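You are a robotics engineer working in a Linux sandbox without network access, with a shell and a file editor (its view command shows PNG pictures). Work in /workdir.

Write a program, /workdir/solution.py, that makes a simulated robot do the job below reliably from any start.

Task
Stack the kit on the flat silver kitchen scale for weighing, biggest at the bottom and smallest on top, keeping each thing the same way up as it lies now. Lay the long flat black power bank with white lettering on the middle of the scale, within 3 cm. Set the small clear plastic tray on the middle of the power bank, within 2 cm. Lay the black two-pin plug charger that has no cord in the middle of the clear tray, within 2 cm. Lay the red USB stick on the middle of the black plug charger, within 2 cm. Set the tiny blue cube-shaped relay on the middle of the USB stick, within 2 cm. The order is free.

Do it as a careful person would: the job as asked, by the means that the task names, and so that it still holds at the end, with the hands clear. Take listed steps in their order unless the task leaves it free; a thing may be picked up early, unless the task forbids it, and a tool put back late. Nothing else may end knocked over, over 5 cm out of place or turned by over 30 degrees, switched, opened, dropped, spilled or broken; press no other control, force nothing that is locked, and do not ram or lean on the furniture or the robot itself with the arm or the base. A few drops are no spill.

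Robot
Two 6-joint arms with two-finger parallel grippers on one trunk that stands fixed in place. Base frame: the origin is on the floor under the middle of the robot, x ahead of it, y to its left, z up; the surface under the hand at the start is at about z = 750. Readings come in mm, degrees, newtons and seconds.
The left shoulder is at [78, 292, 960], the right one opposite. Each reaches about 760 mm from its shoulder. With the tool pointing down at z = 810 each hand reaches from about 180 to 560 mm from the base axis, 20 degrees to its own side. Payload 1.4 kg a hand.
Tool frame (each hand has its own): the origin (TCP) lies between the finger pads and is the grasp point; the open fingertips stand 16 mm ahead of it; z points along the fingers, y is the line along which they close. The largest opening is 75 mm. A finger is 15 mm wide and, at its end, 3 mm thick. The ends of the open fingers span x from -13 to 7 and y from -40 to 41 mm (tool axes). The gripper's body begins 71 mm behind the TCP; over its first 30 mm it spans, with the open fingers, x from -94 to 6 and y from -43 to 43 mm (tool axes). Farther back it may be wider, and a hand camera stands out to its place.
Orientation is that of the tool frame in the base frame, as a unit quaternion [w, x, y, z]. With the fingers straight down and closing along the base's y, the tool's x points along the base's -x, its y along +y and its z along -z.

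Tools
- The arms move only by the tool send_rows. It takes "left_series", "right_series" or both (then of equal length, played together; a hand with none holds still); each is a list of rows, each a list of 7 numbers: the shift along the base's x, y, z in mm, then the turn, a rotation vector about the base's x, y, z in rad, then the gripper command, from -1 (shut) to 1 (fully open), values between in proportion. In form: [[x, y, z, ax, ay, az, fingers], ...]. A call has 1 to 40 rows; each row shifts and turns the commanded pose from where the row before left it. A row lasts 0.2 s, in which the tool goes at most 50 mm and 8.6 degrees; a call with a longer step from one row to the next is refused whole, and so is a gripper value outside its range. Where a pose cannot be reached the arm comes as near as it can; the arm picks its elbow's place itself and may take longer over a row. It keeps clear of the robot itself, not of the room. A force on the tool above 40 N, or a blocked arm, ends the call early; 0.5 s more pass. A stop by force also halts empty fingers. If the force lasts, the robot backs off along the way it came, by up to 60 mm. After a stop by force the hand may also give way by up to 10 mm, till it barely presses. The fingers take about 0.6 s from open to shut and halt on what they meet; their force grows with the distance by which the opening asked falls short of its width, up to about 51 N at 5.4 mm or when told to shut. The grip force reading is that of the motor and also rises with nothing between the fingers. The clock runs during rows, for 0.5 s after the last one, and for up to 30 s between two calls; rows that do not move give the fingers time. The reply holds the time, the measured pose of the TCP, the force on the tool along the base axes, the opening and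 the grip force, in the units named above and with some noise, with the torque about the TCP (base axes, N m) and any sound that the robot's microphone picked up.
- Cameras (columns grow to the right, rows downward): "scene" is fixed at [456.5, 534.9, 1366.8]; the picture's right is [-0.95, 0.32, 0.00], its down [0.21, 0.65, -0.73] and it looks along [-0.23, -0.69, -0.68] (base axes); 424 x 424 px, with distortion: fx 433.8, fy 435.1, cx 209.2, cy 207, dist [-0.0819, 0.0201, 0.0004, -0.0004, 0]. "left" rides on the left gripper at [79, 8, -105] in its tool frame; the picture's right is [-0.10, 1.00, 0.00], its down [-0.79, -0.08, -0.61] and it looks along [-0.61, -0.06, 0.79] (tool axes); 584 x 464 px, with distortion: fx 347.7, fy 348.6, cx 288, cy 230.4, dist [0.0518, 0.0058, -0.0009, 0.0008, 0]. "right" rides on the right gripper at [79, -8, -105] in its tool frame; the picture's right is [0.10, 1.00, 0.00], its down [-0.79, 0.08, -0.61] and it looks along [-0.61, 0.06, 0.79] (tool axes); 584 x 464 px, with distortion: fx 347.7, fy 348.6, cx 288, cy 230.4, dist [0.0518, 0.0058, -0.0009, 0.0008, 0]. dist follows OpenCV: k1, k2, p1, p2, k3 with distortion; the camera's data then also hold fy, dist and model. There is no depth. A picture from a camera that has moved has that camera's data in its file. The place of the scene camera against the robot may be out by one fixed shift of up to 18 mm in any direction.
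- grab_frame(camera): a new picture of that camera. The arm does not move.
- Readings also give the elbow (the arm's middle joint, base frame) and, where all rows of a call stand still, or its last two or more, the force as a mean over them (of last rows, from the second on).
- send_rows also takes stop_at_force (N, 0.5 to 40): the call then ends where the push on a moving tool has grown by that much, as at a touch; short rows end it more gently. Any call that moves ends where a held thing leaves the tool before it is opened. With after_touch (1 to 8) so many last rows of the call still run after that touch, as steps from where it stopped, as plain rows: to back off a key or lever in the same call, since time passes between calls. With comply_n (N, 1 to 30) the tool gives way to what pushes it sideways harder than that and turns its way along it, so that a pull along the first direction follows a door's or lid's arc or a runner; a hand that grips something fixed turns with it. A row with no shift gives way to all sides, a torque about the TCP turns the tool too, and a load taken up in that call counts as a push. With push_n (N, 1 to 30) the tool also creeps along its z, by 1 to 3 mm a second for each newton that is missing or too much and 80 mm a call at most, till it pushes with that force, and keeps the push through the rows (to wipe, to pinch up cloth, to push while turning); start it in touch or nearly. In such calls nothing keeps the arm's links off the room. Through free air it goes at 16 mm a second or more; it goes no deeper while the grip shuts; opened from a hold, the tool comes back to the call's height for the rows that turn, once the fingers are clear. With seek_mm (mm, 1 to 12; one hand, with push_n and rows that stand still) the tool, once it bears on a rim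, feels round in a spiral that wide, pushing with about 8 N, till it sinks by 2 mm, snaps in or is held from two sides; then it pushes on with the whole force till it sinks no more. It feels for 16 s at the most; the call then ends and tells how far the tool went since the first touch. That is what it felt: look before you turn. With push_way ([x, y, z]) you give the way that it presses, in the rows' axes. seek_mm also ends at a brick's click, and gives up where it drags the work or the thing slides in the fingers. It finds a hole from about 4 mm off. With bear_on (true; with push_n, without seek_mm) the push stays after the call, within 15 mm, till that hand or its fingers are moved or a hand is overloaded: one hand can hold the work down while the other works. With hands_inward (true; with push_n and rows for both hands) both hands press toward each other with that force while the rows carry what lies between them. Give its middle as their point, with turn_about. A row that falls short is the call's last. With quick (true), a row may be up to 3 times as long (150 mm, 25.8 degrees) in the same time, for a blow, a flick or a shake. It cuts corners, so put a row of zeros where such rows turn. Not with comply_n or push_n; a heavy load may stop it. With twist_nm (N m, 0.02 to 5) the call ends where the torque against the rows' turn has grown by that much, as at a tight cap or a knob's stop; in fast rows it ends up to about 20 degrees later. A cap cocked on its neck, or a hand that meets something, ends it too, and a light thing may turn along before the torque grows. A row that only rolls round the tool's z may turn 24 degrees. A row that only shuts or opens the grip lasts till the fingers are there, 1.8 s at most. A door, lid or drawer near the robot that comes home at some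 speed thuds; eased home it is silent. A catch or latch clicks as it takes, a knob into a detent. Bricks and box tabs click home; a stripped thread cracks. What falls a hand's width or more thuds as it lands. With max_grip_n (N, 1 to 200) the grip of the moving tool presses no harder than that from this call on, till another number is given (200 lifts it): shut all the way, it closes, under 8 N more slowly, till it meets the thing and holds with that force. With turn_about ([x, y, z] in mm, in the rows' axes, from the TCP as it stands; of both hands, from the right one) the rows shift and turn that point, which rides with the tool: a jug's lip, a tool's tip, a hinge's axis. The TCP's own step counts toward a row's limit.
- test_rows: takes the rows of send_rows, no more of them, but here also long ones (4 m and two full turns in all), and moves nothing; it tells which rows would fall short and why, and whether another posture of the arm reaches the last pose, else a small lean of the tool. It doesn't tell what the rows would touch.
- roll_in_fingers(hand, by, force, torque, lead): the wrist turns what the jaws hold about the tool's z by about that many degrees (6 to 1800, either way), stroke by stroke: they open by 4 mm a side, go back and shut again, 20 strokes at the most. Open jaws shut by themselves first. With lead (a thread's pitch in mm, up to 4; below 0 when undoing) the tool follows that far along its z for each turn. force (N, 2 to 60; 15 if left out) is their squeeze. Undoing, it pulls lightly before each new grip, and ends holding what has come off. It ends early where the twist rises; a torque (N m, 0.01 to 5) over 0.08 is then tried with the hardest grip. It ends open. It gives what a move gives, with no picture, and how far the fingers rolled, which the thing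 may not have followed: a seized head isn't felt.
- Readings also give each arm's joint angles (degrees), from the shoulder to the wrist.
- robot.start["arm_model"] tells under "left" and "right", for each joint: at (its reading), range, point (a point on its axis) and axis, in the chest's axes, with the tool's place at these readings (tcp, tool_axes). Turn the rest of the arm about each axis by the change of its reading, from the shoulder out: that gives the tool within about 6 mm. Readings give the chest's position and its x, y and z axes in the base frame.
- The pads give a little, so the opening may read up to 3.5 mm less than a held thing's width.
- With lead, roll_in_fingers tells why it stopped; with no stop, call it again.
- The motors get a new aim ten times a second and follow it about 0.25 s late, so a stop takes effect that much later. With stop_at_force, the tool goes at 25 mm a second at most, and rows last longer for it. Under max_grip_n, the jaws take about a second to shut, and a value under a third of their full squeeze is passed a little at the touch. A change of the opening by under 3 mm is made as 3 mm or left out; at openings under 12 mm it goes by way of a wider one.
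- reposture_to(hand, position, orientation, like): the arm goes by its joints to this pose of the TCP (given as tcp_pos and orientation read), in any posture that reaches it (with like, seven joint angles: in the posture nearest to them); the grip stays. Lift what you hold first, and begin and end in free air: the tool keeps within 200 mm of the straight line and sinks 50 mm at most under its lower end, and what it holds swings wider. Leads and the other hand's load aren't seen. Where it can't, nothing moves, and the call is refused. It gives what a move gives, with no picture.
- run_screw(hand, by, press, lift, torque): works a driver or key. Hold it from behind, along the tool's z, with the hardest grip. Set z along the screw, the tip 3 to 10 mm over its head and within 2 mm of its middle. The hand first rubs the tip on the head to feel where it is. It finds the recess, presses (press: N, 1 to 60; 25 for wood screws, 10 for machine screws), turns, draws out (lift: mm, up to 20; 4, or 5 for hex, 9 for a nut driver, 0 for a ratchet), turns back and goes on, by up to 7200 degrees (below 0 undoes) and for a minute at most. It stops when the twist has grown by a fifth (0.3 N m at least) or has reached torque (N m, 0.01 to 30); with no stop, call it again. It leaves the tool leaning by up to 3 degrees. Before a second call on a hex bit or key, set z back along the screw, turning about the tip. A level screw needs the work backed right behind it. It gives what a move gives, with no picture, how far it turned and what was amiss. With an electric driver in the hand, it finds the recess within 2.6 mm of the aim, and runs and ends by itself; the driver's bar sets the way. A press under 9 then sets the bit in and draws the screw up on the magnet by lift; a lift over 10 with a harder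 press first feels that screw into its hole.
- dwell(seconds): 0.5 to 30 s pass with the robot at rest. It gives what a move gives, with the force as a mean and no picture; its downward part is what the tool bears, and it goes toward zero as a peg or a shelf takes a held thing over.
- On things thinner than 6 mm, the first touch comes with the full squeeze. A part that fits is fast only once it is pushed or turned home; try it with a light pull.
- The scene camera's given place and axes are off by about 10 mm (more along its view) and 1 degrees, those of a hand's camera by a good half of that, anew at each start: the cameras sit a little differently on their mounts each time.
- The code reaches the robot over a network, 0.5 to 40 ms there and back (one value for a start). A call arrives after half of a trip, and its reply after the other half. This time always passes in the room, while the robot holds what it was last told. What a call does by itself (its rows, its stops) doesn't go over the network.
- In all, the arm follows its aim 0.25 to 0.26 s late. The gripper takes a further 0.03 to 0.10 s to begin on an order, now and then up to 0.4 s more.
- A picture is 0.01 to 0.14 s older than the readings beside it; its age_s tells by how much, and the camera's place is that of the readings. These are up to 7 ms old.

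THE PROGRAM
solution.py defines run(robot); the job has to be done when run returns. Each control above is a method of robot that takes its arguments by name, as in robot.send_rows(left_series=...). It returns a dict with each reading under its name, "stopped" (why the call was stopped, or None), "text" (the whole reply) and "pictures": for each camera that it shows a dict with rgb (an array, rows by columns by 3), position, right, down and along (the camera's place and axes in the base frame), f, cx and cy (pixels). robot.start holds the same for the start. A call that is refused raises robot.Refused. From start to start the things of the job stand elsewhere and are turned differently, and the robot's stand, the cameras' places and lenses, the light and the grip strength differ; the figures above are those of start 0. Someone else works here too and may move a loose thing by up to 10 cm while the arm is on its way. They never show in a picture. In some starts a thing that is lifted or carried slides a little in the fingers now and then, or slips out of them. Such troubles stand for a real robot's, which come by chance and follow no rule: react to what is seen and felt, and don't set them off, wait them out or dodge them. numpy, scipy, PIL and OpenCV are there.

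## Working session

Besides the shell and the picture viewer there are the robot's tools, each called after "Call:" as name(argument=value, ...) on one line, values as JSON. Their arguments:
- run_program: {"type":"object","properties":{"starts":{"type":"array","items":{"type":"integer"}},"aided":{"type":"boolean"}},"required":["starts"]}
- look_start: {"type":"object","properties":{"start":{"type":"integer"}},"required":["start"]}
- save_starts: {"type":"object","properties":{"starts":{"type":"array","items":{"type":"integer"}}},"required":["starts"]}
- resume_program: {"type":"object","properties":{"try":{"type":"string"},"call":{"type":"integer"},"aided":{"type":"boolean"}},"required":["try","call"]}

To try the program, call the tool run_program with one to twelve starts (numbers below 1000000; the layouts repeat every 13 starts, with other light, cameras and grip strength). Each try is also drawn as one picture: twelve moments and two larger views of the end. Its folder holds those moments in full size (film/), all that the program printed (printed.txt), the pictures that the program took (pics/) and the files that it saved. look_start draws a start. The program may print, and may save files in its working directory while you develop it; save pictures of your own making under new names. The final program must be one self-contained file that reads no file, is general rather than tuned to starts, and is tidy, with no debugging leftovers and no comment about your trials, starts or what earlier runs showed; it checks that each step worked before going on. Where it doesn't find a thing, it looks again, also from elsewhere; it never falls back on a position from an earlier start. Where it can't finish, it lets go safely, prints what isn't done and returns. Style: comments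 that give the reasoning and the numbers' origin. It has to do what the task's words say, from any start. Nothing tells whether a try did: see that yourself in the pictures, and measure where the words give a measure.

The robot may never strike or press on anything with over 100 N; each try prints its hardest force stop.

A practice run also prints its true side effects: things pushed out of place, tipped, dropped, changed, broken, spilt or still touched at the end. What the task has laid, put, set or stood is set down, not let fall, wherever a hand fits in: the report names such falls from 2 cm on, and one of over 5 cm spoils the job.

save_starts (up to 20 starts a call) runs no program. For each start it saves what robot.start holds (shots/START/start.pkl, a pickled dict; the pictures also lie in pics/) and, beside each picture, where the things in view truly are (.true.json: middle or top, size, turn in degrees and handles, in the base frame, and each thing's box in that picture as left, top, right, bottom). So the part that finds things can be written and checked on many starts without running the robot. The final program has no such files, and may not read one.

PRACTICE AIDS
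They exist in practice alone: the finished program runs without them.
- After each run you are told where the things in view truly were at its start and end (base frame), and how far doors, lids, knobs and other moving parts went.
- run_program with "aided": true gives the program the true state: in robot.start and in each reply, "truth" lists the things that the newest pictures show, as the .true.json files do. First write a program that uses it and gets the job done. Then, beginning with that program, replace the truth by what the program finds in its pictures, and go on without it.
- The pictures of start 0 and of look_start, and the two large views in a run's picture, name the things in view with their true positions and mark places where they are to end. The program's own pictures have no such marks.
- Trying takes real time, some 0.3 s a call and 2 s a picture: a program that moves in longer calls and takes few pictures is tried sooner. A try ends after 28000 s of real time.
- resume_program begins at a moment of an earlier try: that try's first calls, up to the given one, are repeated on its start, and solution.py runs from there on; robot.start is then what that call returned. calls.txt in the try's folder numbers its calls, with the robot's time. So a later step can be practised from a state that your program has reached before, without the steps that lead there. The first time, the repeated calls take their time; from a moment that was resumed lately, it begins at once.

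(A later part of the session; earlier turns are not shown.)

```bash
cd /workdir && cat src/60_plan.py
```

```text
# ---------------------------------------------------------------- choosing grips and ways

LOOK_HEIGHT = 75.0    # over a grip; from there the hand's camera sees the whole thing and its neighbours
LIFT = 22.0           # of a load over the desk: twice what the arm may sink on its way
TILTS = range(-24, 43, 6)     # beyond these, the gripper's body or its camera meets the desk


@dataclass(eq=False)
class Grip:
    pose: np.ndarray    # of the tool in the thing's frame
    axis: int           # the thing's axis along which the fingers close
    opening: float      # on the way down
    lean: float
    lifts: bool         # else it is only good for dragging the thing over the desk
    cost: float


@functools.lru_cache
def grips(thing):
    """Ways to take a thing, the best first. A tilt keeps the pads flat on its sides, a lean doesn't.
    A long, light thing can also be taken off its middle."""
    found = []
    for yaw, tilt, lean, off in itertools.product(
            thing.grip_yaws, TILTS, (0, 5, -5, 12, -12, 18, -18, 24, -24), (0, *thing.off_middle)):
        axis, lifts = 0 if yaw % 180 else 1, abs(lean) <= thing.most_lean
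        # The tips of leaning fingers stand at different heights, and the upper one must still get a hold.
        low_tip, spare = (thing.tip_height, 14) if lifts else (max(thing.tip_height - 3, 0), 12)
        high_tip = low_tip + (thing.size[axis] + spare / 2 + 3.5) * abs(math.sin(math.radians(lean)))
        opening, turn = min(thing.size[axis] + spare, FULL_OPEN), hand_turn(yaw, tilt, lean)
        tips = apply(turn, [(x, y * (opening / 2 + 2), 16) for x in (7.5, -5) for y in (1, -1)])[:, 2]
        pad, spheres = apply(turn, (1, 0, 10)), hand_spheres(round(opening))
        T = shifted(turn, (off - pad[0], -pad[1], low_tip - tips.min()))
        bulk = spheres[spheres[:, 2] < -30]
        if high_tip < thing.size[2] - 2.5 and (apply(T, bulk[:, :3])[:, 2] - bulk[:, 3]).min() > 5:
            cost = (tilt - 2) ** 2 / 25 + 2.5 * abs(lean) + 1.2 * abs(off) + 3 * (thing.size[axis] > min(thing.size[:2]))
            found.append(Grip(T, axis, opening, lean, lifts, cost))
    return sorted(found, key=lambda grip: grip.cost)


def rolling_grip(thing, side):
    """The grip that rolls this side of a thing upward, and the thing's pose after the roll. The hand goes
    from the greatest tilt to the least; that leaves the thing on its front edge, well past its balance."""
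    axis, facing = 0 if side % 180 else 1, pose(turn=(0, 0, side))
    # At that tilt the pads lie 6 mm ahead of the TCP and the tips 17 mm under it. A charger on its
    # side has its pins in the middle, so the fingers stay 11.5 mm farther back.
    T = facing @ shifted(hand_turn(0, TILTS[-1]), (-17.5 if thing.on_side else -6, 0, min(thing.tip_height, 15) + 17))
    edge = facing @ pose((thing.size[1 - axis] / 2, 0, 0))
    return Grip(T, axis, thing.size[axis] + 14, 0, True, 0), edge @ pose(turn=(0, TILTS[-1] - TILTS[0], 0)) @ inverse(edge)


@functools.lru_cache
def hand_spheres(opening):
    """The gripper as spheres (x, y, z, radius) in tool axes, from the robot's description and pictures."""
    def chain(corners, radius=0):
        return [(*p, radius) for a, b in zip(corners, corners[1:])
                for p in np.linspace(a, b, int(math.dist(a, b) / max(6, radius)) + 2)]

    spheres = chain([(-44, 0, -90), (-44, 0, -200)], 32) + [(84, 0, -110, 32)]      # motor, camera
    for z in (-52, -90):
        spheres += chain([(10, 45, z), (-100, 45, z), (-100, -45, z), (10, -45, z), (10, 45, z)])
    edges = [(10.3, 22.5, -54), (9.6, 6.7, -14), (8.4, 2.6, 15), (7.5, 0, 16), (-5, 0, 16), (-5, 2.6, 15),
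             (-60, 15, -35), (-100, 23, -52), (-60, 0, -50), (-5, 0, 16)]
    for side in (1, -1):
        spheres += chain((np.array(edges) + (0, opening / 2, 0)) * (1, side, 1))
    return np.array(spheres)


def lift_needed(spheres, boxes, beside, above):
    """By how much the spheres have to rise to pass over each box that they come this close beside."""
    spots, lowest, need = spheres[:, :2] @ (1, 1j), spheres[:, 2] - spheres[:, 3], 0.0
    for T, size in boxes:
        near = outside_by(spots, T, size) <= spheres[:, 3] + beside
        if near.any():
            need = max(need, T[2, 3] + size[2] + above - lowest[near].min())
    return need


@dataclass
class Move:
    thing: Thing
    hand: str
    grip: Grip
    target: np.ndarray
    support: Thing      # None for the desk
    cost: float
    how: str = "carry"  # or "drag", or "roll"


def cheapest(moves):
    return min((move for move in moves if move and move.cost < math.inf), key=lambda move: move.cost, default=None)


class Planner:
    def __init__(self, world):
        self.world = world
        self.tall_box = None
        self.clutter = None     # spots that are not bare desk
        self.failed = collections.Counter()     # how often a hand has had trouble with a grip

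    def boxes(self, but=(), brush=0):
        """What is in the way, as poses and sizes, less so many mm by which it may be brushed."""
        found = [self.world.bounds(thing) for thing in self.world.known if thing not in but and thing.parent not in HANDS]
        found += [(pose((0, 0, DESK)), size) for size in TRUNK]
        if self.tall_box is not None:
            found.append((self.tall_box, np.add(TALL_BOX, (6, 6, 0))))      # it is found to about 3 mm
        return [(T, np.subtract(size, (2 * brush, 2 * brush, 0))) for T, size in found]

    def is_bare(self, T, size):
        """Whether the better part of this footprint is free of clutter. There is a spot every 25 mm2."""
        return 25 * np.sum(outside_by(self.clutter, T, size) <= 0) < 0.5 * size[0] * size[1]

    def spheres(self, hand, T, opening):
        """The hand and the wrist at the tool pose T, in the room."""
        own = hand_spheres(round(opening))
        pitch_joint, lean_joint = link_poses(hand, joints_for(hand, T))[3:5]
        wrist = [(*pitch_joint[:3, 3], 50)] + [(*apply(lean_joint, (x, 0, 0)), 32) for x in (-35, -60, -85)]
        return np.vstack([np.c_[apply(T, own[:, :3]), own[:, 3]], wrist])

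    def has_room(self, hand, T):
        """Whether the hand can be wide open at this tool pose."""
        return lift_needed(self.spheres(hand, T, FULL_OPEN), self.boxes(), 22, 14) <= 0

    def effort(self, hand, T, opening, boxes):
        """How awkward it is to work at this tool pose; infinite where the arm can't or would bump. The hand
        comes and goes along its fingers when it is empty, and straight up or down with a load."""
        cost, poses = 0.0, (backed_off(T, LOOK_HEIGHT), raised(T, LIFT), T)
        for joints in (self.world.joints_to_read(hand, T) for T in poses):
            room = np.minimum(joints - JOINT_LOW, JOINT_HIGH - joints)
            if room.min() < 0:
                return math.inf
            # A stretched arm is hard to set to the millimetre.
            cost += 0.2 * np.maximum(0, 12 - room).sum() + 0.25 * max(0, 55 - joints[2])
        spheres = np.vstack([self.spheres(hand, T, opening) for T in poses])
        for margin, penalty in ((3, math.inf), (6, 40), (10, 16), (16, 4)):
            if lift_needed(spheres, boxes, margin, 0.3 * margin) > 0:
                return cost + penalty
        return cost

    def takes(self, hand, thing, source, boxes, to_lift=True):
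        """The best grips with which this hand can take the thing from the source, each with its cost."""
        found = []
        for grip in (grip for grip in grips(thing) if grip.lifts or not to_lift):
            if found and grip.cost > found[0][0] + 40:
                break
            cost = grip.cost + 10 * self.failed[hand, grip] + self.effort(hand, source @ grip.pose, grip.opening, boxes)
            if cost < math.inf:
                found = sorted(found + [(cost, grip)], key=lambda take: take[0])
        return found

    def best_move(self, hand, thing, takes, targets, support, limit=math.inf):
        """The cheapest move under the limit, with one of these takes and to one of these targets, or None."""
        best, boxes = None, self.boxes([thing, *([support, *rests_on(support)] if support else [])])
        for (taking, grip), target in itertools.product(takes, targets):
            # An awkward grip may tip the thing a little, which matters on the stack but not on the desk.
            cost = taking + (0.5 * grip.cost + 1.25 * abs(grip.lean) if support else 0)
            if cost < limit:
                cost += self.effort(hand, target @ grip.pose, grip.opening, boxes)
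            if cost < limit:
                limit, best = cost, Move(thing, hand, grip, target, support, cost)
        return best

    def seats(self, thing, support):
        """The poses in which the thing lies on the middle of its support, lengthwise. With pins or a
        plug, the middle is taken between that of the body and that of the whole, where it also balances."""
        deck = self.world.frame(support) @ support.along(1 / 3) @ pose((0, 0, support.deck))
        crosswise = support is self.world.things[0] or thing is self.world.things[-1]
        return [deck @ pose(turn=(0, 0, yaw)) @ thing.along(-1 / 3) for yaw in range(0, 360, 90 if crosswise else 180)]

    def taken_spots(self, thing):
        return np.concatenate([self.clutter, *[DESK_SPOTS[outside_by(DESK_SPOTS, *box) <= 0] for box in self.boxes([thing])]])

    def free_places(self, thing, near=(400, 0)):
        """Poses on the bare desk with room for the fingers round the thing, the nearest to a point first.
        Both arms reach best near (400, 0)."""
        length, width = thing.size[0] + 2 * thing.prong_length, thing.size[1]
        taken = self.taken_spots(thing)
        places = [level_pose(x, y, DESK, yaw) for x in range(330, 600, 20) for y in range(-240, 260, 20)
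                  for yaw in (0, 45, 90, 135)]
        places.sort(key=lambda T: math.dist(T[:2, 3], near))
        return (T for T in places if outside_by(taken, T, (length, width)).min() > 28)

    def toward_seat(self, thing, support, brush):
        """The best move to the seat, or to a place from which the thing can go there; None if there is none."""
        source, seats = self.world.frame(thing), self.seats(thing, support)
        start, elsewhere = self.boxes([thing, *rests_on(thing)], brush), self.boxes([thing])
        takes = {hand: self.takes(hand, thing, source, start) for hand in HANDS}
        best, limit = None, math.inf
        for hand in HANDS:
            best = self.best_move(hand, thing, takes[hand], seats, support, limit) or best
            limit = best.cost if best else limit
        # Setting it down on the way is worth as much as a tilt of 25 degrees.
        least = 20 + min([cost for hand in HANDS for cost, _ in takes[hand]], default=math.inf)
        for place in itertools.islice(self.free_places(thing), 24):
            for first, second in itertools.product(HANDS, HANDS[::-1]):
                if limit > least + 3 and takes[first]:
                    again = [(grip.cost + self.effort(second, place @ grip.pose, grip.opening, elsewhere), grip)
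                             for grip in grips(thing) if grip.cost < min(limit - least, 13)]
                    onward = self.best_move(second, thing, again, seats, support, limit - least)
                    move = onward and self.best_move(first, thing, takes[first], [place, place @ pose(turn=(0, 0, 180))],
                                                     None, limit - 20 - onward.cost)
                    if move:
                        best, limit = move, move.cost + onward.cost + 20
        return best

    def aside(self, thing):
        """A move that takes the thing to a free place on the desk, or None."""
        source, start = self.world.frame(thing), self.boxes([thing, *rests_on(thing)])
        takes = {hand: self.takes(hand, thing, source, start) for hand in HANDS}
        places = (T for T in self.free_places(thing) if math.dist(T[:2, 3], source[:2, 3]) > 60)
        for place, hand in itertools.product(itertools.islice(places, 24), HANDS):
            move = takes[hand] and self.best_move(hand, thing, takes[hand], [place, place @ pose(turn=(0, 0, 180))],
                                                  None, takes[hand][0][0] + 20)
            if move and move.cost < min(take[0][0] for take in takes.values() if take) + 20:
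                return move
        return None

    def drag(self, thing, brush):
        """A move that slides the thing out of a tight or far place to where it can be lifted, or None."""
        source, boxes, taken = self.world.frame(thing), self.boxes([thing], brush), self.taken_spots(thing)
        takes = {hand: self.takes(hand, thing, source, boxes, to_lift=False) for hand in HANDS}
        moves = []
        for way in 70 * np.exp(1j * np.radians(range(0, 360, 30))) if thing.parent is None else ():
            path = [shifted(source, (part * way.real, part * way.imag, 0)) for part in (0.3, 0.65, 1)]
            if min(outside_by(taken, T, thing.size).min() for T in path) > 12:
                onward = [cost for hand in HANDS if takes[hand] for cost, _ in self.takes(hand, thing, path[-1], boxes)]
                for hand in HANDS if onward else ():
                    for cost, grip in takes[hand][:4]:
                        cost += min(onward) + np.mean([self.effort(hand, T @ grip.pose, grip.opening, boxes) for T in path])
                        moves.append(Move(thing, hand, grip, path[-1], None, cost, "drag"))
        return cheapest(moves)

    def roll(self, thing, brush):
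        """A move that rolls a tumbled thing toward its right way up, or else one that brings it to a place
        where a hand can do so; None if there is none. The USB stick is too flat to stand on its side."""
        source, boxes = self.world.frame(thing), self.boxes([thing])
        sides = [side for side in SIDES if thing.size[side % 180 // 90] < 1.6 * thing.size[2]
                 and not (thing.prongs and side % 180 == 0)]
        # Lettering that hasn't been seen is on a hidden side or underneath, and then any roll brings it to light.
        sides = ([side for side in sides if side in lettered_faces(thing)]
                 or [side for side in sides if side not in thing.readings] or sides)
        places = [place @ pose(turn=(0, 0, yaw)) for place in itertools.islice(self.free_places(thing), 40) for yaw in (0, 180)]
        rolls, handy = [], []
        for hand, (grip, rolled) in itertools.product(HANDS, [rolling_grip(thing, side) for side in sides]):
            cost, *costs = (self.effort(hand, T @ grip.pose, grip.opening, boxes) for T in (source, *places))
            handy += [T for T, cost in zip(places, costs) if cost < 15]
            if thing.parent is None:
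                rolls.append(self.best_move(hand, thing, [(cost, grip)], [T @ rolled for T in places], None))
        if any(rolls):
            return replace(cheapest(rolls), how="roll")
        start = self.boxes([thing, *rests_on(thing)], brush)
        return cheapest(self.best_move(hand, thing, self.takes(hand, thing, source, start), handy, None) for hand in HANDS)

    def next_move(self, thing, support):
        """What brings the thing nearer to its seat, if anything does: first clearing the seat, then making
        room for the fingers."""
        world = self.world

        def onward(brush):
            return self.roll(thing, brush) if thing.name in world.fallen else self.toward_seat(thing, support, brush)

        def taking_cost(*but):
            takes = [take for hand in HANDS for take in self.takes(hand, thing, world.frame(thing), self.boxes(but))]
            return min((cost for cost, _ in takes), default=math.inf)

        on_seat = [other for other in world.known if other is not thing and support in rests_on(other)]
        if on_seat:
            return self.aside(max(on_seat, key=lambda other: len(rests_on(other))))
        move = onward(0)
        for other in world.known[1:]:
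            if not move and other.parent is None and taking_cost(thing, other) < taking_cost(thing):
                move = self.aside(other)
        for brush in (0, 3, 6, 9):
            move = move or (brush and onward(brush)) or self.drag(thing, brush)
        return move

    def place_for_load(self, hand, thing):
        """The nearest pose on the bare desk in which the hand can set down what it holds."""
        held, boxes = inverse(self.world.frame(thing)) @ self.world.tool(hand), self.boxes()
        for place in self.free_places(thing, self.world.frame(thing)[:2, 3]):
            for target in (place, place @ pose(turn=(0, 0, 180))):
                if self.effort(hand, target @ held, self.world.arms[hand].width + 11, boxes) < 20:
                    return target
        raise Trouble(f"there is no free place for the {thing.name}")

    def viewpoints(self, spot, height, tilts):
        """Hands and tool poses, that high over the desk, whose cameras see the spot from several sides."""
        for hand in sorted(HANDS, key=lambda hand: math.dist(ARM_FOOT[hand][:2], spot)):
            outward = math.degrees(math.atan2(*np.subtract(spot, ARM_FOOT[hand][:2])[::-1]))
            for yaw in (0, 60, -60):
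                for tilt in tilts:
                    # What lies 20 degrees ahead of the fingers' direction is clear of them in the picture.
                    ahead = (height + 105) * math.tan(math.radians(20 + tilt)) - 79 - 1.8 * tilt
                    T = shifted(hand_turn(outward + yaw, tilt), apply(level_pose(*spot, DESK + height, outward + yaw), (-ahead, 0, 0)))
                    if within_range(self.world.joints_to_read(hand, T), 0) and math.hypot(*T[:2, 3]) > 260 and self.has_room(hand, T):
                        yield hand, T
                        break

    def leg(self, hand, start, goal):
        """Tool poses along a direct way to the goal that rises over whatever stands in between, or None.
        A load is carried low and never over the tall box, so that it doesn't fall far if it slips."""
        world, boxes = self.world, self.boxes()
        load = [apply(inverse(world.tool(hand)) @ world.frame(thing), thing.body[::5]) for thing in world.known if thing.parent == hand]
        ends = np.array([joints_for(hand, start), joints_for(hand, goal)])
        length = math.dist(start[:2, 3], goal[:2, 3])
        parts = np.linspace(0, 1, 3 + int(length / 20 + np.abs(ends[1] - ends[0]).max() / 10))
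        ways = []
        # The hand turns in the stretch from first to last. It goes straight, or in the joints' own arc.
        for first, last, straight in ((0, 1, True), (0, 0.5, True), (0.5, 1, True), (0.3, 0.7, True), (0, 1, False)):
            poses, lifts = [], []
            for part in parts:
                T = link_poses(hand, ends[0] + (ends[1] - ends[0]) * np.clip((part - first) / (last - first), 0, 1))[-1]
                if straight:
                    T[:3, 3] = start[:3, 3] + part * (goal - start)[:3, 3]
                if load:
                    T[2, 3] = max(start[2, 3] - 0.7 * part * length, goal[2, 3] - 0.7 * (1 - part) * length)
                spheres = np.vstack([self.spheres(hand, T, world.arms[hand].width),
                                     *[np.c_[apply(T, points), np.full(len(points), 3)] for points in load]])
                # The hand may start and end close beside something; the margin grows with the distance.
                beside = min(22, 0.4 * length * part - 8, 0.4 * length * (1 - part) + 2)
                lifts.append(max(lift_needed(spheres, boxes, beside, 14),
                                 DESK + (LIFT if load else 65) - (spheres[:, 2] - spheres[:, 3]).min()))
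                poses.append(T)
            heights = np.array([T[2, 3] for T in poses]) + lifts
            # Rise a step early and come down a step late, on slopes of 2 in 1 at the most.
            apart = np.maximum(np.abs(parts[:, None] - parts) - parts[1], 0) * length
            heights = np.maximum(heights, (np.where(np.array(lifts) > 0, heights, 0) - 2 * apart).max(1))
            poses = [raised(T, z - T[2, 3]) for T, z in zip(poses, heights)]
            poses += [raised(poses[-1], part * (goal[2, 3] + lifts[-1] - heights[-1])) for part in (0.25, 0.5, 0.75, 1)]
            if lifts[-1] < 25 and not (load and max(lifts) > 110) and all(within_range(world.joints_to_read(hand, T), 3) for T in poses):
                ways.append((heights.mean() + 5 * (first + 1 - last) + 8 * (not straight), poses))
        return min(ways, key=lambda way: way[0])[1] if ways else None

    def route(self, hand, goal):
        """Joint angles along a free way to the goal: direct, or by a point nearer the robot or higher up."""
        start = self.world.tool(hand)
        poses = self.leg(hand, start, goal)
        for rise, back, side, end in itertools.product((0, 70, 140), (70, 140, 0), (0, 90), (goal, start)):
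            via = shifted(end, (-back, -math.copysign(side, end[1, 3]), rise))
            if poses is None and within_range(self.world.joints_to_read(hand, via), 0) and self.has_room(hand, via):
                first = self.leg(hand, start, via)
                second = first and self.leg(hand, first[-1], goal)
                poses = second and first + second
        if poses is None:
            raise Trouble(f"the {hand} arm has no free way")
        return [self.world.joints_to_read(hand, T) for T in poses]
```

```bash
cd /workdir && cat src/70_job.py; cat dev/logwrap.py
```

```text
# ---------------------------------------------------------------- the job

# Hand poses as (x, y, z, yaw, tilt). Parked, the arms leave the scene camera's view free. The tour
# passes over the tall box and turns the wrists both ways, which shows their errors.
PARK = {"left": (210, 360, 1030, 0, 10), "right": (210, -400, 1030, 0, 10)}
TOUR = {"left": [(340, 190, 1005, -15, 0), (380, 190, 1005, -70, 10), (370, 130, 1005, 55, 10), (305, 360, 1005, 15, 0)],
        "right": [(350, -130, 990, 20, 5), (390, -150, 990, 80, 10), (370, -100, 990, -55, 10), (320, -330, 990, 0, 0)]}
FOUND = 0.06    # the merit a find needs: clutter reaches this at the most, true things mostly 0.1 to 0.3
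STRAY = 130     # how far a thing may be from where it was: someone may move it by 10 cm


def hand_pose(x, y, z, yaw, tilt):
    return shifted(hand_turn(yaw, tilt), (x, y, z))


def tilt_of(T):
    return math.degrees(math.acos(min(1.0, T[2, 2])))


class Job:
    def __init__(self, robot):
        self.robot = robot
        self.arms = {hand: Arm(robot, hand) for hand in HANDS}
        self.world = World(robot.start, self.arms)
        self.planner = Planner(self.world)
        self.things = self.world.things
        self.working = None    # the hand that isn't parked
        self.grip = None       # with which it took, or is about to take, a thing
        self.stuck = False     # the thing in the hand can't be brought anywhere
        self.surveyed = False
        self.in_doubt = None   # the top of the stack, while something that is brought there may hit it
        for hand in HANDS:
            self.world.view(hand, robot.start["pictures"][hand])

    # -- looking

    def picture(self, camera):
        return self.world.view(camera, self.robot.grab_frame(camera=camera)["pictures"][camera])

    def find(self, thing, views, near=None, supports=(None,), least=FOUND):
        """Search the pictures for the thing, everywhere or near a spot. Returns whether it was found."""
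        area = WORK_AREA if near is None else (near - STRAY, near + STRAY)
        may_have_tumbled = thing.twin and thing.anchor is None and thing.name in self.world.fallen
        finds = [find for posture in ([thing, thing.twin] if may_have_tumbled else [thing]) for support in supports
                 for find in search(self.world, posture, support, views, area)]
        if near is not None and self.surveyed and (thing.anchor is not None or thing.last is not None):
            # What has strayed lies where the desk was bare before.
            finds = [find for find in finds if find.support or self.planner.is_bare(find.pose, find.thing.size)]
        return self.world.adopt(finds, least)

    def look(self, view, just_set=None):
        """Learn from a picture and follow up what has moved. Returns the things that are where they are
        thought to be. What carries another thing is half hidden and is judged by the one on top; only a
        thing that has just been set down may have tipped."""
        world, seen = self.world, set()
        for thing, (shown, matched) in world.fit(view).items():
            if matched < MATCH and shown > 0.45 and thing.parent not in HANDS:
                if thing.parent is None and self.find(thing, [view], world.frame(thing)[:2, 3]):
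                    matched = 1
                elif not world.is_loaded(thing) and world.allow_for_move(
                        view, thing, (3, 3, 6, 5, 5, 2) if thing is just_set else (0, 0, 6, 5, 5, 0)):
                    matched = world.fit(view, [thing]).get(thing, (0, 0))[1]
            if matched >= MATCH:
                seen.add(thing)
        return seen

    def peer(self, spot, height=190, tilts=(0, 12, 24, -12)):
        """Pictures of a spot from up to three sides, one at a time, each with the things seen in it."""
        for hand, T in itertools.islice(self.planner.viewpoints(spot, height, tilts), 3):
            self.travel(hand, T)
            view = self.picture(hand)
            yield view, self.look(view)

    def tour(self):
        """Pictures of the whole desk: one of the scene camera and four of each hand."""
        self.park()
        views = [self.picture("scene")]
        for thing in self.things:
            if thing.anchor is None and thing.last is None:
                self.find(thing, views, least=1.5 * FOUND)      # the cameras' errors are learnt from these
        for hand in HANDS:
            for station in TOUR[hand]:
                self.sweep(hand, station)
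                views.append(self.picture(hand))
                self.world.fit(views[-1])
            self.sweep(hand, PARK[hand])
        return views

    def survey(self):
        """Find the things and the obstacles, and with them the errors of the cameras and the arms."""
        world = self.world
        self.park()
        for hand in HANDS:
            x, y, z = world.tool(hand)[:3, 3]
            if z < 1000:
                self.sweep(hand, (x, y, 1005, 0, 15))
            self.sweep(hand, PARK[hand])
        views = self.tour()
        for thing in [thing for thing in self.things if thing.parent is None]:
            finds = search(world, thing, None, views)
            if finds and (thing.anchor is None or thing.size[0] < 1.25 * thing.size[1]
                          or math.dist(finds[0].pose[:2, 3], world.frame(thing)[:2, 3]) > 10):
                world.adopt(finds, 0.8 * FOUND)
        self.planner.tall_box = find_tall_box(world, views[:5])
        self.planner.clutter = cluttered_spots(world, views)
        self.surveyed = True

    def seek(self, thing):
        """Look for a lost thing: round the place where it was, then all over the desk, then closely
        at the spots that are most like it. One that has been carried may have dropped onto the stack."""
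        aloft = thing.name in self.world.fallen or (thing.last is not None and thing.last[2, 3] > DESK + 8)
        supports = [None] + [other for other in self.world.known if aloft and self.things[0] in (other, *rests_on(other))]

        def found_near(spot, height):
            views = []
            for view, _ in self.peer(spot, height):
                views.append(view)
                # One picture can't tell the levels of the stack apart, nor a thing's postures.
                if (len(views) > 1 or not aloft) and self.find(thing, views, spot, supports):
                    return True
            return False

        if thing.last is not None and found_near(thing.last[:2, 3], 190):
            return
        views = self.tour()
        if not (self.find(thing, views, None, supports)
                or any(found_near(find.pose[:2, 3], 130) for find in search(self.world, thing, None, views)[:2])):
            raise Trouble(f"the {thing.name} is nowhere to be seen")

    def is_upright(self, thing):
        """Look closely at a thing that has fallen, to see which of its faces has the lettering."""
        x, y, z = self.world.frame(thing)[:3, 3]
        for view, seen in self.peer((x, y), z - DESK + 85, (18, 6, 30, -6)):     # aslant, to see top and sides
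            if thing in seen:
                self.world.read_lettering(view, thing)
        if "top" not in thing.readings:
            self.world.lose(thing)
            raise Trouble(f"the top of the {thing.name} can't be seen")
        return "top" in lettered_faces(thing) and not thing.on_side

    # -- moving

    def sweep(self, hand, station):
        """Go by the joints to a pose high over the desk."""
        arm = self.arms[hand]
        arm.follow(np.linspace(arm.joints, joints_for(hand, hand_pose(*station)), 10)[1:], 32)

    def travel(self, hand, goal, speed=30):
        if self.working not in (None, hand):
            self.park()
        self.working = hand
        self.arms[hand].follow(self.planner.route(hand, goal), speed)

    def park(self):
        if self.working:
            self.travel(self.working, hand_pose(*PARK[self.working]))
            if self.arms[self.working].opening < FULL_OPEN:
                self.arms[self.working].set_opening(FULL_OPEN)
            self.working = None

    def glide(self, hand, goal, tolerance=None):
        """A short, slow and straight move, ending within the tolerance if one is given."""
        start = self.world.tool(hand)
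        path = [self.world.joints_to_read(hand, nudged(start, difference(start, goal) * part))
                for part in np.linspace(0, 1, 5)[1:]]
        self.arms[hand].follow(path, 9)
        if tolerance:
            self.arms[hand].settle(path[-1], tolerance)

    def withdraw(self, hand):
        """Draw the empty hand out from between the things, and open it for a free view."""
        self.glide(hand, backed_off(self.world.tool(hand), LOOK_HEIGHT))
        self.grip = None
        if self.planner.has_room(hand, self.world.tool(hand)):
            self.arms[hand].set_opening(FULL_OPEN)

    # -- taking and setting down

    def pick(self, hand, thing, grip):
        """Take the thing, looking at it once more at each stage of the way down."""
        world, arm, planned = self.world, self.arms[hand], self.world.bounds(thing)[0]

        def aim(height):
            return backed_off(world.frame(thing) @ grip.pose, height)

        def check_place():
            if thing not in self.look(self.picture(hand)):
                world.lose(thing)
                raise Trouble(f"the {thing.name} is not where it was")
            if np.abs(difference(planned, world.bounds(thing)[0])).max() > 11:
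                raise Trouble(f"the {thing.name} lies otherwise than was planned for")

        if not self.planner.has_room(hand, aim(LOOK_HEIGHT)):
            arm.set_opening(min(arm.opening, grip.opening))
        self.travel(hand, aim(LOOK_HEIGHT))
        check_place()
        self.grip, self.stuck = grip, False
        arm.set_opening(grip.opening)
        for height, tolerance in ((thing.size[2] - thing.tip_height + 8, 1.1), (2, 1.3)):
            self.glide(hand, aim(height), tolerance)
            check_place()
        arm.settle(world.joints_to_read(hand, aim(0)), 0.9)
        arm.set_opening(0, thing.force)
        # The pads give by up to 3.5 mm; leaning fingers stand farther apart.
        if not -4.5 < arm.width - thing.size[grip.axis] < 4 + 0.3 * abs(grip.lean):
            world.lose(thing)
            raise Trouble(f"the fingers have not got the {thing.name}")
        # The pads centre the thing and square it up; only along them does it stay where it was.
        held, found = inverse(grip.pose), inverse(world.tool(hand)) @ world.frame(thing)
        held[[0, 2], 3] = found[[0, 2], 3]
        spread = np.array([0, 0, 0.5, 1, 1, 1])
        spread[[grip.axis, 1 - grip.axis, 3 + grip.axis]] = 2, 0.5 + 0.5 * abs(grip.lean), 0.4 + 0.1 * abs(grip.lean)
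        world.put(thing, hand, world.tool(hand) @ held, spread)

    def holds(self, hand, thing):
        return self.arms[hand].width > thing.size[self.grip.axis] - 5.5

    def check_hold(self, hand, thing):
        """See how the thing sits in the fingers now: it can slide along the pads and turn between them."""
        view = self.picture(hand)
        if not self.holds(hand, thing):
            raise Trouble(f"the {thing.name} has slipped out")
        slide = np.array([0, 0, 0.7, 0, 0, 4])
        slide[[self.grip.axis, 1 - self.grip.axis, 3 + self.grip.axis, 4 - self.grip.axis]] = 5, 1.5, 0.2, 3
        self.world.loosen(thing, slide / 12)
        self.world.allow_for_move(view, thing, slide)
        return self.look(view)

    def place(self, hand, thing, target, support):
        """Set the held thing down at the target, steering by its outline and that of the support."""
        world, arm = self.world, self.arms[hand]
        on_support = inverse(world.frame(support)) @ target

        def seat():
            T = world.frame(support) @ on_support
            return level_pose(*T[:3, 3], yaw_of(T))

        def aim(height):
            return raised(seat(), height) @ inverse(world.frame(thing)) @ world.tool(hand)

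        rim = support.size[2] - support.deck if support else 0
        self.travel(hand, aim(rim + LIFT), 22)
        seen = self.check_hold(hand, thing)
        stack = [support, *rests_on(support)] if support else []
        if stack and not seen.intersection(stack):
            world.lose(stack[-1])
            raise Trouble(f"the {stack[-1].name} is not where it was")
        if np.abs(difference(target, seat())).max() > 25:
            raise Trouble(f"the {support.name} lies otherwise than was planned for")
        # If it stays a little high try after try, it is resting and has been misjudged in the fingers.
        for gap in (2.5, 5, 7):
            for height, tolerance in ((rim + 8, 1.2), (3, 1.2)):
                self.glide(hand, aim(height), tolerance)
                self.check_hold(hand, thing)
            # The aim lies a little past the touch, so that the thing is set down and not let fall.
            arm.settle(world.joints_to_read(hand, aim(-0.7)), 0.9, tries=4)
            if world.frame(thing)[2, 3] < seat()[2, 3] + gap:
                break
        else:
            raise Trouble(f"the {thing.name} does not go down onto its place")
        self.release(hand, thing, support, seat()[2, 3])

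    def drag(self, hand, thing, target):
        self.glide(hand, raised(target, 1) @ inverse(self.world.frame(thing)) @ self.world.tool(hand))
        self.release(hand, thing, None, DESK)

    def roll(self, hand, thing, target):
        """Set the held thing on its edge at the target, from where it settles onto the next face."""
        self.travel(hand, raised(target @ self.grip.pose, LIFT), 22)
        self.glide(hand, target @ self.grip.pose, 1.5)
        self.arms[hand].set_opening(self.grip.opening)
        self.world.lose(thing, fallen=True)
        self.withdraw(hand)

    def release(self, hand, thing, support, height):
        world, arm, T = self.world, self.arms[hand], self.world.frame(thing)
        arm.set_opening(min(arm.width + 11, FULL_OPEN))
        world.put(thing, support, level_pose(*T[:2, 3], height, yaw_of(T)), (0.2, 0.2, 2, 1.5, 1.5, 0.3))
        self.withdraw(hand)
        if thing not in self.look(self.picture(hand), just_set=thing):
            world.lose(thing, fallen=True)
            raise Trouble(f"the {thing.name} is not where it was set down")

    def lower(self, hand, thing):
        """Bring the held thing straight down onto whatever lies below it."""
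        T = self.world.frame(thing)
        load = apply(raised(T, DESK - T[2, 3]), thing.body)
        below = lift_needed(np.c_[load, np.zeros(len(load))], self.planner.boxes(), 0, 0)
        with contextlib.suppress(Trouble):
            self.glide(hand, raised(self.world.tool(hand), DESK + below - T[2, 3]))

    def recover(self):
        """After a trouble, free the working hand. What it still holds is set down on a free place of the
        desk or, if that has been tried, right where it is."""
        hand = self.working
        if self.grip is None:
            return
        self.planner.failed[hand, self.grip] += 1
        for thing in [thing for thing in self.things if thing.parent == hand]:
            if self.holds(hand, thing):
                if not self.stuck:
                    self.stuck = True
                    return self.place(hand, thing, self.planner.place_for_load(hand, thing), None)
                self.lower(hand, thing)
            self.world.lose(thing, fallen=True)
        self.arms[hand].set_opening(self.grip.opening)
        self.withdraw(hand)

    # -- the order of the work

    def seated(self, thing, support):
        """Whether the thing lies level on the middle of its support. One that carries nothing yet is
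        held to a closer limit, since it is easily set right."""
        if thing.parent is not support or thing.name in self.world.fallen:
            return False
        offset = math.dist(*((self.world.frame(t) @ t.along(1 / 3))[:2, 3] for t in (thing, support)))
        if self.world.is_loaded(thing):
            return offset < 0.7 * thing.tolerance
        return offset < 0.45 * thing.tolerance and tilt_of(self.world.frame(thing)) < 9

    def undone(self):
        return [(thing, support) for support, thing in zip(self.things, self.things[1:])
                if not self.seated(thing, support)]

    def step(self):
        """The next piece of work on the lowest thing that isn't seated."""
        thing, support = self.undone()[0]
        for needed in (support, thing):
            if needed.anchor is None:
                self.seek(needed)
                return
        if self.in_doubt in self.world.known:
            top, self.in_doubt = self.in_doubt, None
            if not any(top in seen for _, seen in self.peer(self.world.frame(top)[:2, 3])):
                self.world.lose(top, fallen=True)
            return
        if thing.name in self.world.fallen and self.is_upright(thing):
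            self.world.fallen.remove(thing.name)
            return
        move = self.planner.next_move(thing, support)
        if move is None:
            self.surveyed = False
            raise Trouble(f"no move brings the {thing.name} nearer to its place")
        self.pick(move.hand, move.thing, move.grip)
        if move.how == "drag":
            self.drag(move.hand, move.thing, move.target)
            return
        self.glide(move.hand, raised(self.world.tool(move.hand), LIFT))
        if move.how == "roll":
            self.roll(move.hand, move.thing, move.target)
            return
        self.check_hold(move.hand, move.thing)
        self.in_doubt = move.support
        self.place(move.hand, move.thing, move.target, move.support)
        self.in_doubt = None

    def let_go(self):
        """Set down what is still held, and clear the hands."""
        self.stuck = True
        for action in (self.recover, self.park):
            with contextlib.suppress(Trouble):
                action()

    def run(self):
        troubles = collections.Counter()
        # Five things, each passed on once, take ten steps; the rest is for troubles.
        for _ in range(50):
            try:
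                self.recover()
                if not self.surveyed:
                    self.survey()
                if not self.undone():
                    break
                self.step()
            except Trouble as trouble:
                print("Trouble:", trouble)
                troubles[str(trouble)] += 1
                if troubles[str(trouble)] > 5:
                    break
        self.let_go()
        for thing, support in self.undone():
            print(f"Not done: the {thing.name} does not lie, right way up, on the middle of the {support.name}.")


def run(robot):
    Job(robot).run()


# ---- development only
import pickle as _pickle, time as _time, traceback as _tb, copy as _copy
_run = run; _NOTES = []; _TRUTH = {}
_TN = {'kitchen scale': ('kitchen scale', 90), 'power bank': ('power bank', 90), 'clear tray': ('small clear tray', 0), 'plug charger': ('plug charger', 0), 'USB stick': ('usb stick', 0), 'relay': ('relay', 0)}
class _Log:
    def __init__(s, r):
        s._r = r; s.start = r.start; s.Refused = r.Refused; s.log = [('start', {}, r.start)]
    def __getattr__(s, n):
        def f(**k):
            o = getattr(s._r, n)(**k)
            c = dict(o)
            for t in o.get('truth') or []: _TRUTH[t['name']] = {**t, 'call': len(s.log)}
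            if 'truth' in c: c['truth'] = [t for t in c['truth'] if 'size' in t]
            if n == 'grab_frame':
                c['pictures'] = {a: {**p, 'rgb': cv2.imencode('.png', p['rgb'])[1]} for a, p in o['pictures'].items()}
            s.log.append((n, k, c)); return o
        return f
def _note(kind, **k): _NOTES.append(dict(kind=kind, call=len(_LOG.log) - 1, **k))
def _wrap(cls, name, after):
    old = getattr(cls, name)
    def new(self, *a, **k):
        n0 = len(_LOG.log)
        try: r = old(self, *a, **k)
        except Trouble as e: _note('trouble', where=name, text=str(e)); raise
        after(self, r, len(_LOG.log) - n0, *a, **k); return r
    setattr(cls, name, new)
def _snap(W):
    return dict(state=W.state.copy(), cov=W.cov.astype(np.float32), things=[(t.parent.name if isinstance(t.parent, Thing) else t.parent, t.anchor, t.prong_votes) for t in W.things],
                sides=[t.on_side for t in W.things], fallen=set(W.fallen), frames={t.name: W.frame(t) for t in W.known}, tools={h: W.tool(h) for h in HANDS})
_fit0 = World.fit
def _fit(W, view, things=None):
    before = _snap(W); r = _fit0(W, view, things)
    _note('fit', cam=view.camera, report={t.name: v for t, v in r.items()}, before=before, after=_snap(W), camera=W.camera(view), truth={n: _TRUTH.get(v[0]) for n, v in _TN.items()}); return r
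World.fit = _fit
_wrap(Arm, 'settle', lambda s, r, n, goal, tol, **k: _note('settle', hand=s.hand, left=r, n=n, tol=tol, miss=difference(link_poses(s.hand, goal)[-1], link_poses(s.hand, s.joints)[-1]), force=s.reply[s.hand + '_force']))
_wrap(Arm, 'set_opening', lambda s, r, n, *a, **k: _note('open', hand=s.hand, asked=a[0], width=s.width, force=s.reply[s.hand + '_finger_force']))
_wrap(World, 'adopt', lambda s, r, n, finds, least: [_note('adopt', thing=thing.name, ok=r, at=r and s.frame(thing)[:2, 3], on=r and thing.parent and thing.parent.name, side=thing.on_side) for thing in s.things if finds and thing.name == finds[0].thing.name])
_wrap(World, '_try_find', lambda s, r, n, f: _note('try', thing=f.thing.name, side=f.thing.on_side, score=f.score, share=r, at=f.pose[:3, 3], n=len(f.views)))
_wrap(World, 'allow_for_move', lambda s, r, n, view, thing, spread: r and _note('moved', thing=thing.name))
def _planned(s, r, n, *a):
    if r is None: return
    R = r.grip.pose
    _note('plan', thing=r.thing.name, hand=r.hand, tilt=round(math.degrees(math.atan2(-R[2, 0], -R[2, 2]))), lean=r.grip.lean, target=r.target, on=r.support and r.support.name, box=s.tall_box, how=r.how)
_wrap(Planner, 'next_move', _planned)
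_wrap(Job, 'is_upright', lambda s, r, n, t: _note('upright', thing=t.name, ok=r, side=t.on_side, readings={k: np.round(v, 1).tolist() for k, v in t.readings.items()}))
for _n in ('pick', 'place', 'seek'): _wrap(Job, _n, lambda s, r, n, *a, _n=_n: _note(_n, result=r))
def run(robot):
    global _LOG
    _LOG = L = _Log(robot); t = _time.process_time()
    try: _run(L)
    except Exception: print(_tb.format_exc()[-600:])
    finally:
        _note('end', cpu=_time.process_time() - t)
        _NOTES[-1]['frames'] = _NOTES and [n for n in _NOTES if n['kind'] == 'fit'][-1]['after']['frames']
        _pickle.dump(L.log, open('log.pkl', 'wb'))
        _pickle.dump(_NOTES, open('notes.pkl', 'wb'))
```

```bash
cd /workdir && export OMP_NUM_THREADS=1 && time timeout 560 python dev/plansim.py "range(4)" 2>&1 | tail -8
```

```text
0 5 ok 11s po:r t6 l0 o0 y0 e57 | cl:l t-6 l-5 o0 y89 e54 | cl:r t6 l0 o0 y45 e66 | pl:l t0 l0 o0 y0 e86 | pl:r t0 l0 o0 y90 e67 | US:l t0 l0 o0 y-90 e124 | US:r t0 l0 o0 y0 e66 | re:l t6 l0 o0 y-28 e57 | re:r t0 l0 o0 y0 e66
0 6 ok 12s po:l t18 l0 o0 y0 e65 | po:r t12 l0 o0 y0 e61 | cl:l t0 l0 o0 y90 e54 | cl:r t12 l0 o0 y45 e57 | pl:r t18 l0 o0 y0 e54 | US:l t36 l0 o12 y90 e98 | US:r t0 l0 o0 y90 e60 | re:l t24 l0 o0 y-32 e42 | re:r t6 l0 o0 y0 e68
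0 7 ok 12s po:r t6 l0 o0 y0 e57 | cl:l t0 l0 o0 y-90 e80 | cl:r t0 l0 o0 y0 e67 | pl:l t0 l0 o0 y0 e110 | pl:r t0 l0 o0 y-44 e73 | US:l t0 l0 o0 y-90 e137 | US:r t6 l0 o0 y0 e69 | re:l t6 l0 o0 y24 e66 | re:r t6 l0 o0 y0 e75
0 8 ok 7s po:r t0 l0 o0 y0 e80 | cl:l t0 l0 o0 y-90 e78 | cl:r t0 l0 o0 y45 e60 | pl:r t6 l0 o0 y0 e66 | US:l t0 l0 o0 y-90 e131 | US:r t0 l0 o0 y0 e66 | re:l t0 l0 o0 y-90 e105 | re:r t0 l0 o0 y0 e66
0 9 ok 8s po:r t0 l0 o0 y0 e61 | cl:l t6 l0 o0 y-90 e64 | cl:r t0 l0 o0 y0 e72 | pl:r t12 l0 o0 y0 e58 | US:l t0 l0 o0 y-90 e120 | US:r t0 l0 o0 y0 e66 | re:l t0 l0 o0 y-90 e90 | re:r t0 l0 o0 y0 e66
0 10 ok 6s po:r t0 l0 o0 y0 e65 | cl:l t0 l0 o0 y-90 e67 | cl:r t0 l0 o0 y0 e66 | pl:l t0 l0 o0 y0 e123 | pl:r t0 l0 o0 y90 e67 | US:r t18 l0 o0 y90 e59 | re:l t0 l0 o0 y-33 e94 | re:r t0 l0 o0 y0 e66
0 11 ok 7s po:r t12 l0 o0 y0 e56 | cl:l t0 l0 o0 y-90 e86 | cl:r t0 l0 o0 y0 e66 | pl:l t0 l0 o0 y0 e86 | pl:r t0 l0 o0 y90 e67 | US:l t0 l0 o0 y-90 e142 | US:r t0 l0 o0 y0 e66 | re:l t12 l0 o0 y25 e125 | re:r t0 l0 o0 y0 e66
0 12 ok 6s po:r t0 l0 o0 y0 e96 | cl:r t6 l0 o0 y90 e59 | pl:r t0 l0 o0 y0 e114 | US:r t0 l0 o0 y90 e94 | re:l t0 l0 o0 y-6 e68 | re:r t0 l0 o0 y0 e66
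real	8m30.267s
user	7m47.501s
sys	0m0.290s
```

```bash
cd /workdir && tail -25 dev/plansim.py
```

```text
            a.settle=lambda goal,*x,h=h,a=a,**k: setq(W,h,goal,a.width)
            def so(o,f=200,h=h,a=a): a.opening=o; setq(W,h,a.joints,o if o else s.cur.size[s.grip.axis])
            a.set_opening=so
    def picture(s,c): return None
    def look(s,v,**k): return set(s.things)
    def check_hold(s,h,t): return s.look(None)
    def pick(s,hand,thing,grip,*a):
        s.cur=thing; R=grip.pose; s.log.append('%s:%s t%d l%d o%d y%d e%d'%(thing.name[:2],hand[0],round(math.degrees(math.atan2(-R[2,0],-R[2,2]))),grip.lean,apply(R,(1,0,10))[0].round(),yaw_of(s.world.frame(thing)@R@np.diag([-1,1,-1,1])),s.world.joints_to_read(hand,s.world.frame(thing)@R)[2])); Job.pick(s,hand,thing,grip,*a)
def trial(layout,seed):
    W,P=build(layout); J=Sim(W,P); rng=np.random.default_rng(seed*13+layout); moved=set(); t0=time.time()
    try:
        for _ in range(20):
            if not J.undone(): break
            t=J.undone()[0][0]
            if seed and t not in moved: moved.add(t); shove(W,P,t,rng)
            J.step()
        else: raise Trouble('loop')
        J.park(); res='ok'
    except Trouble as e: res='%s at %s y%d'%(e,W.frame(t)[:2,3].round(),yaw_of(W.frame(t)))
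    return res,J,time.time()-t0
if __name__=='__main__':
    for seed in eval(sys.argv[1]):
        for layout in eval(sys.argv[2]) if len(sys.argv)>2 else range(13):
            res,J,dt=trial(layout,seed)
            if res!='ok' or not seed or len(sys.argv)>3: print(seed,layout,res,'%.0fs'%dt,' | '.join(J.log if res=='ok' else J.log[-1:]),flush=True)
```

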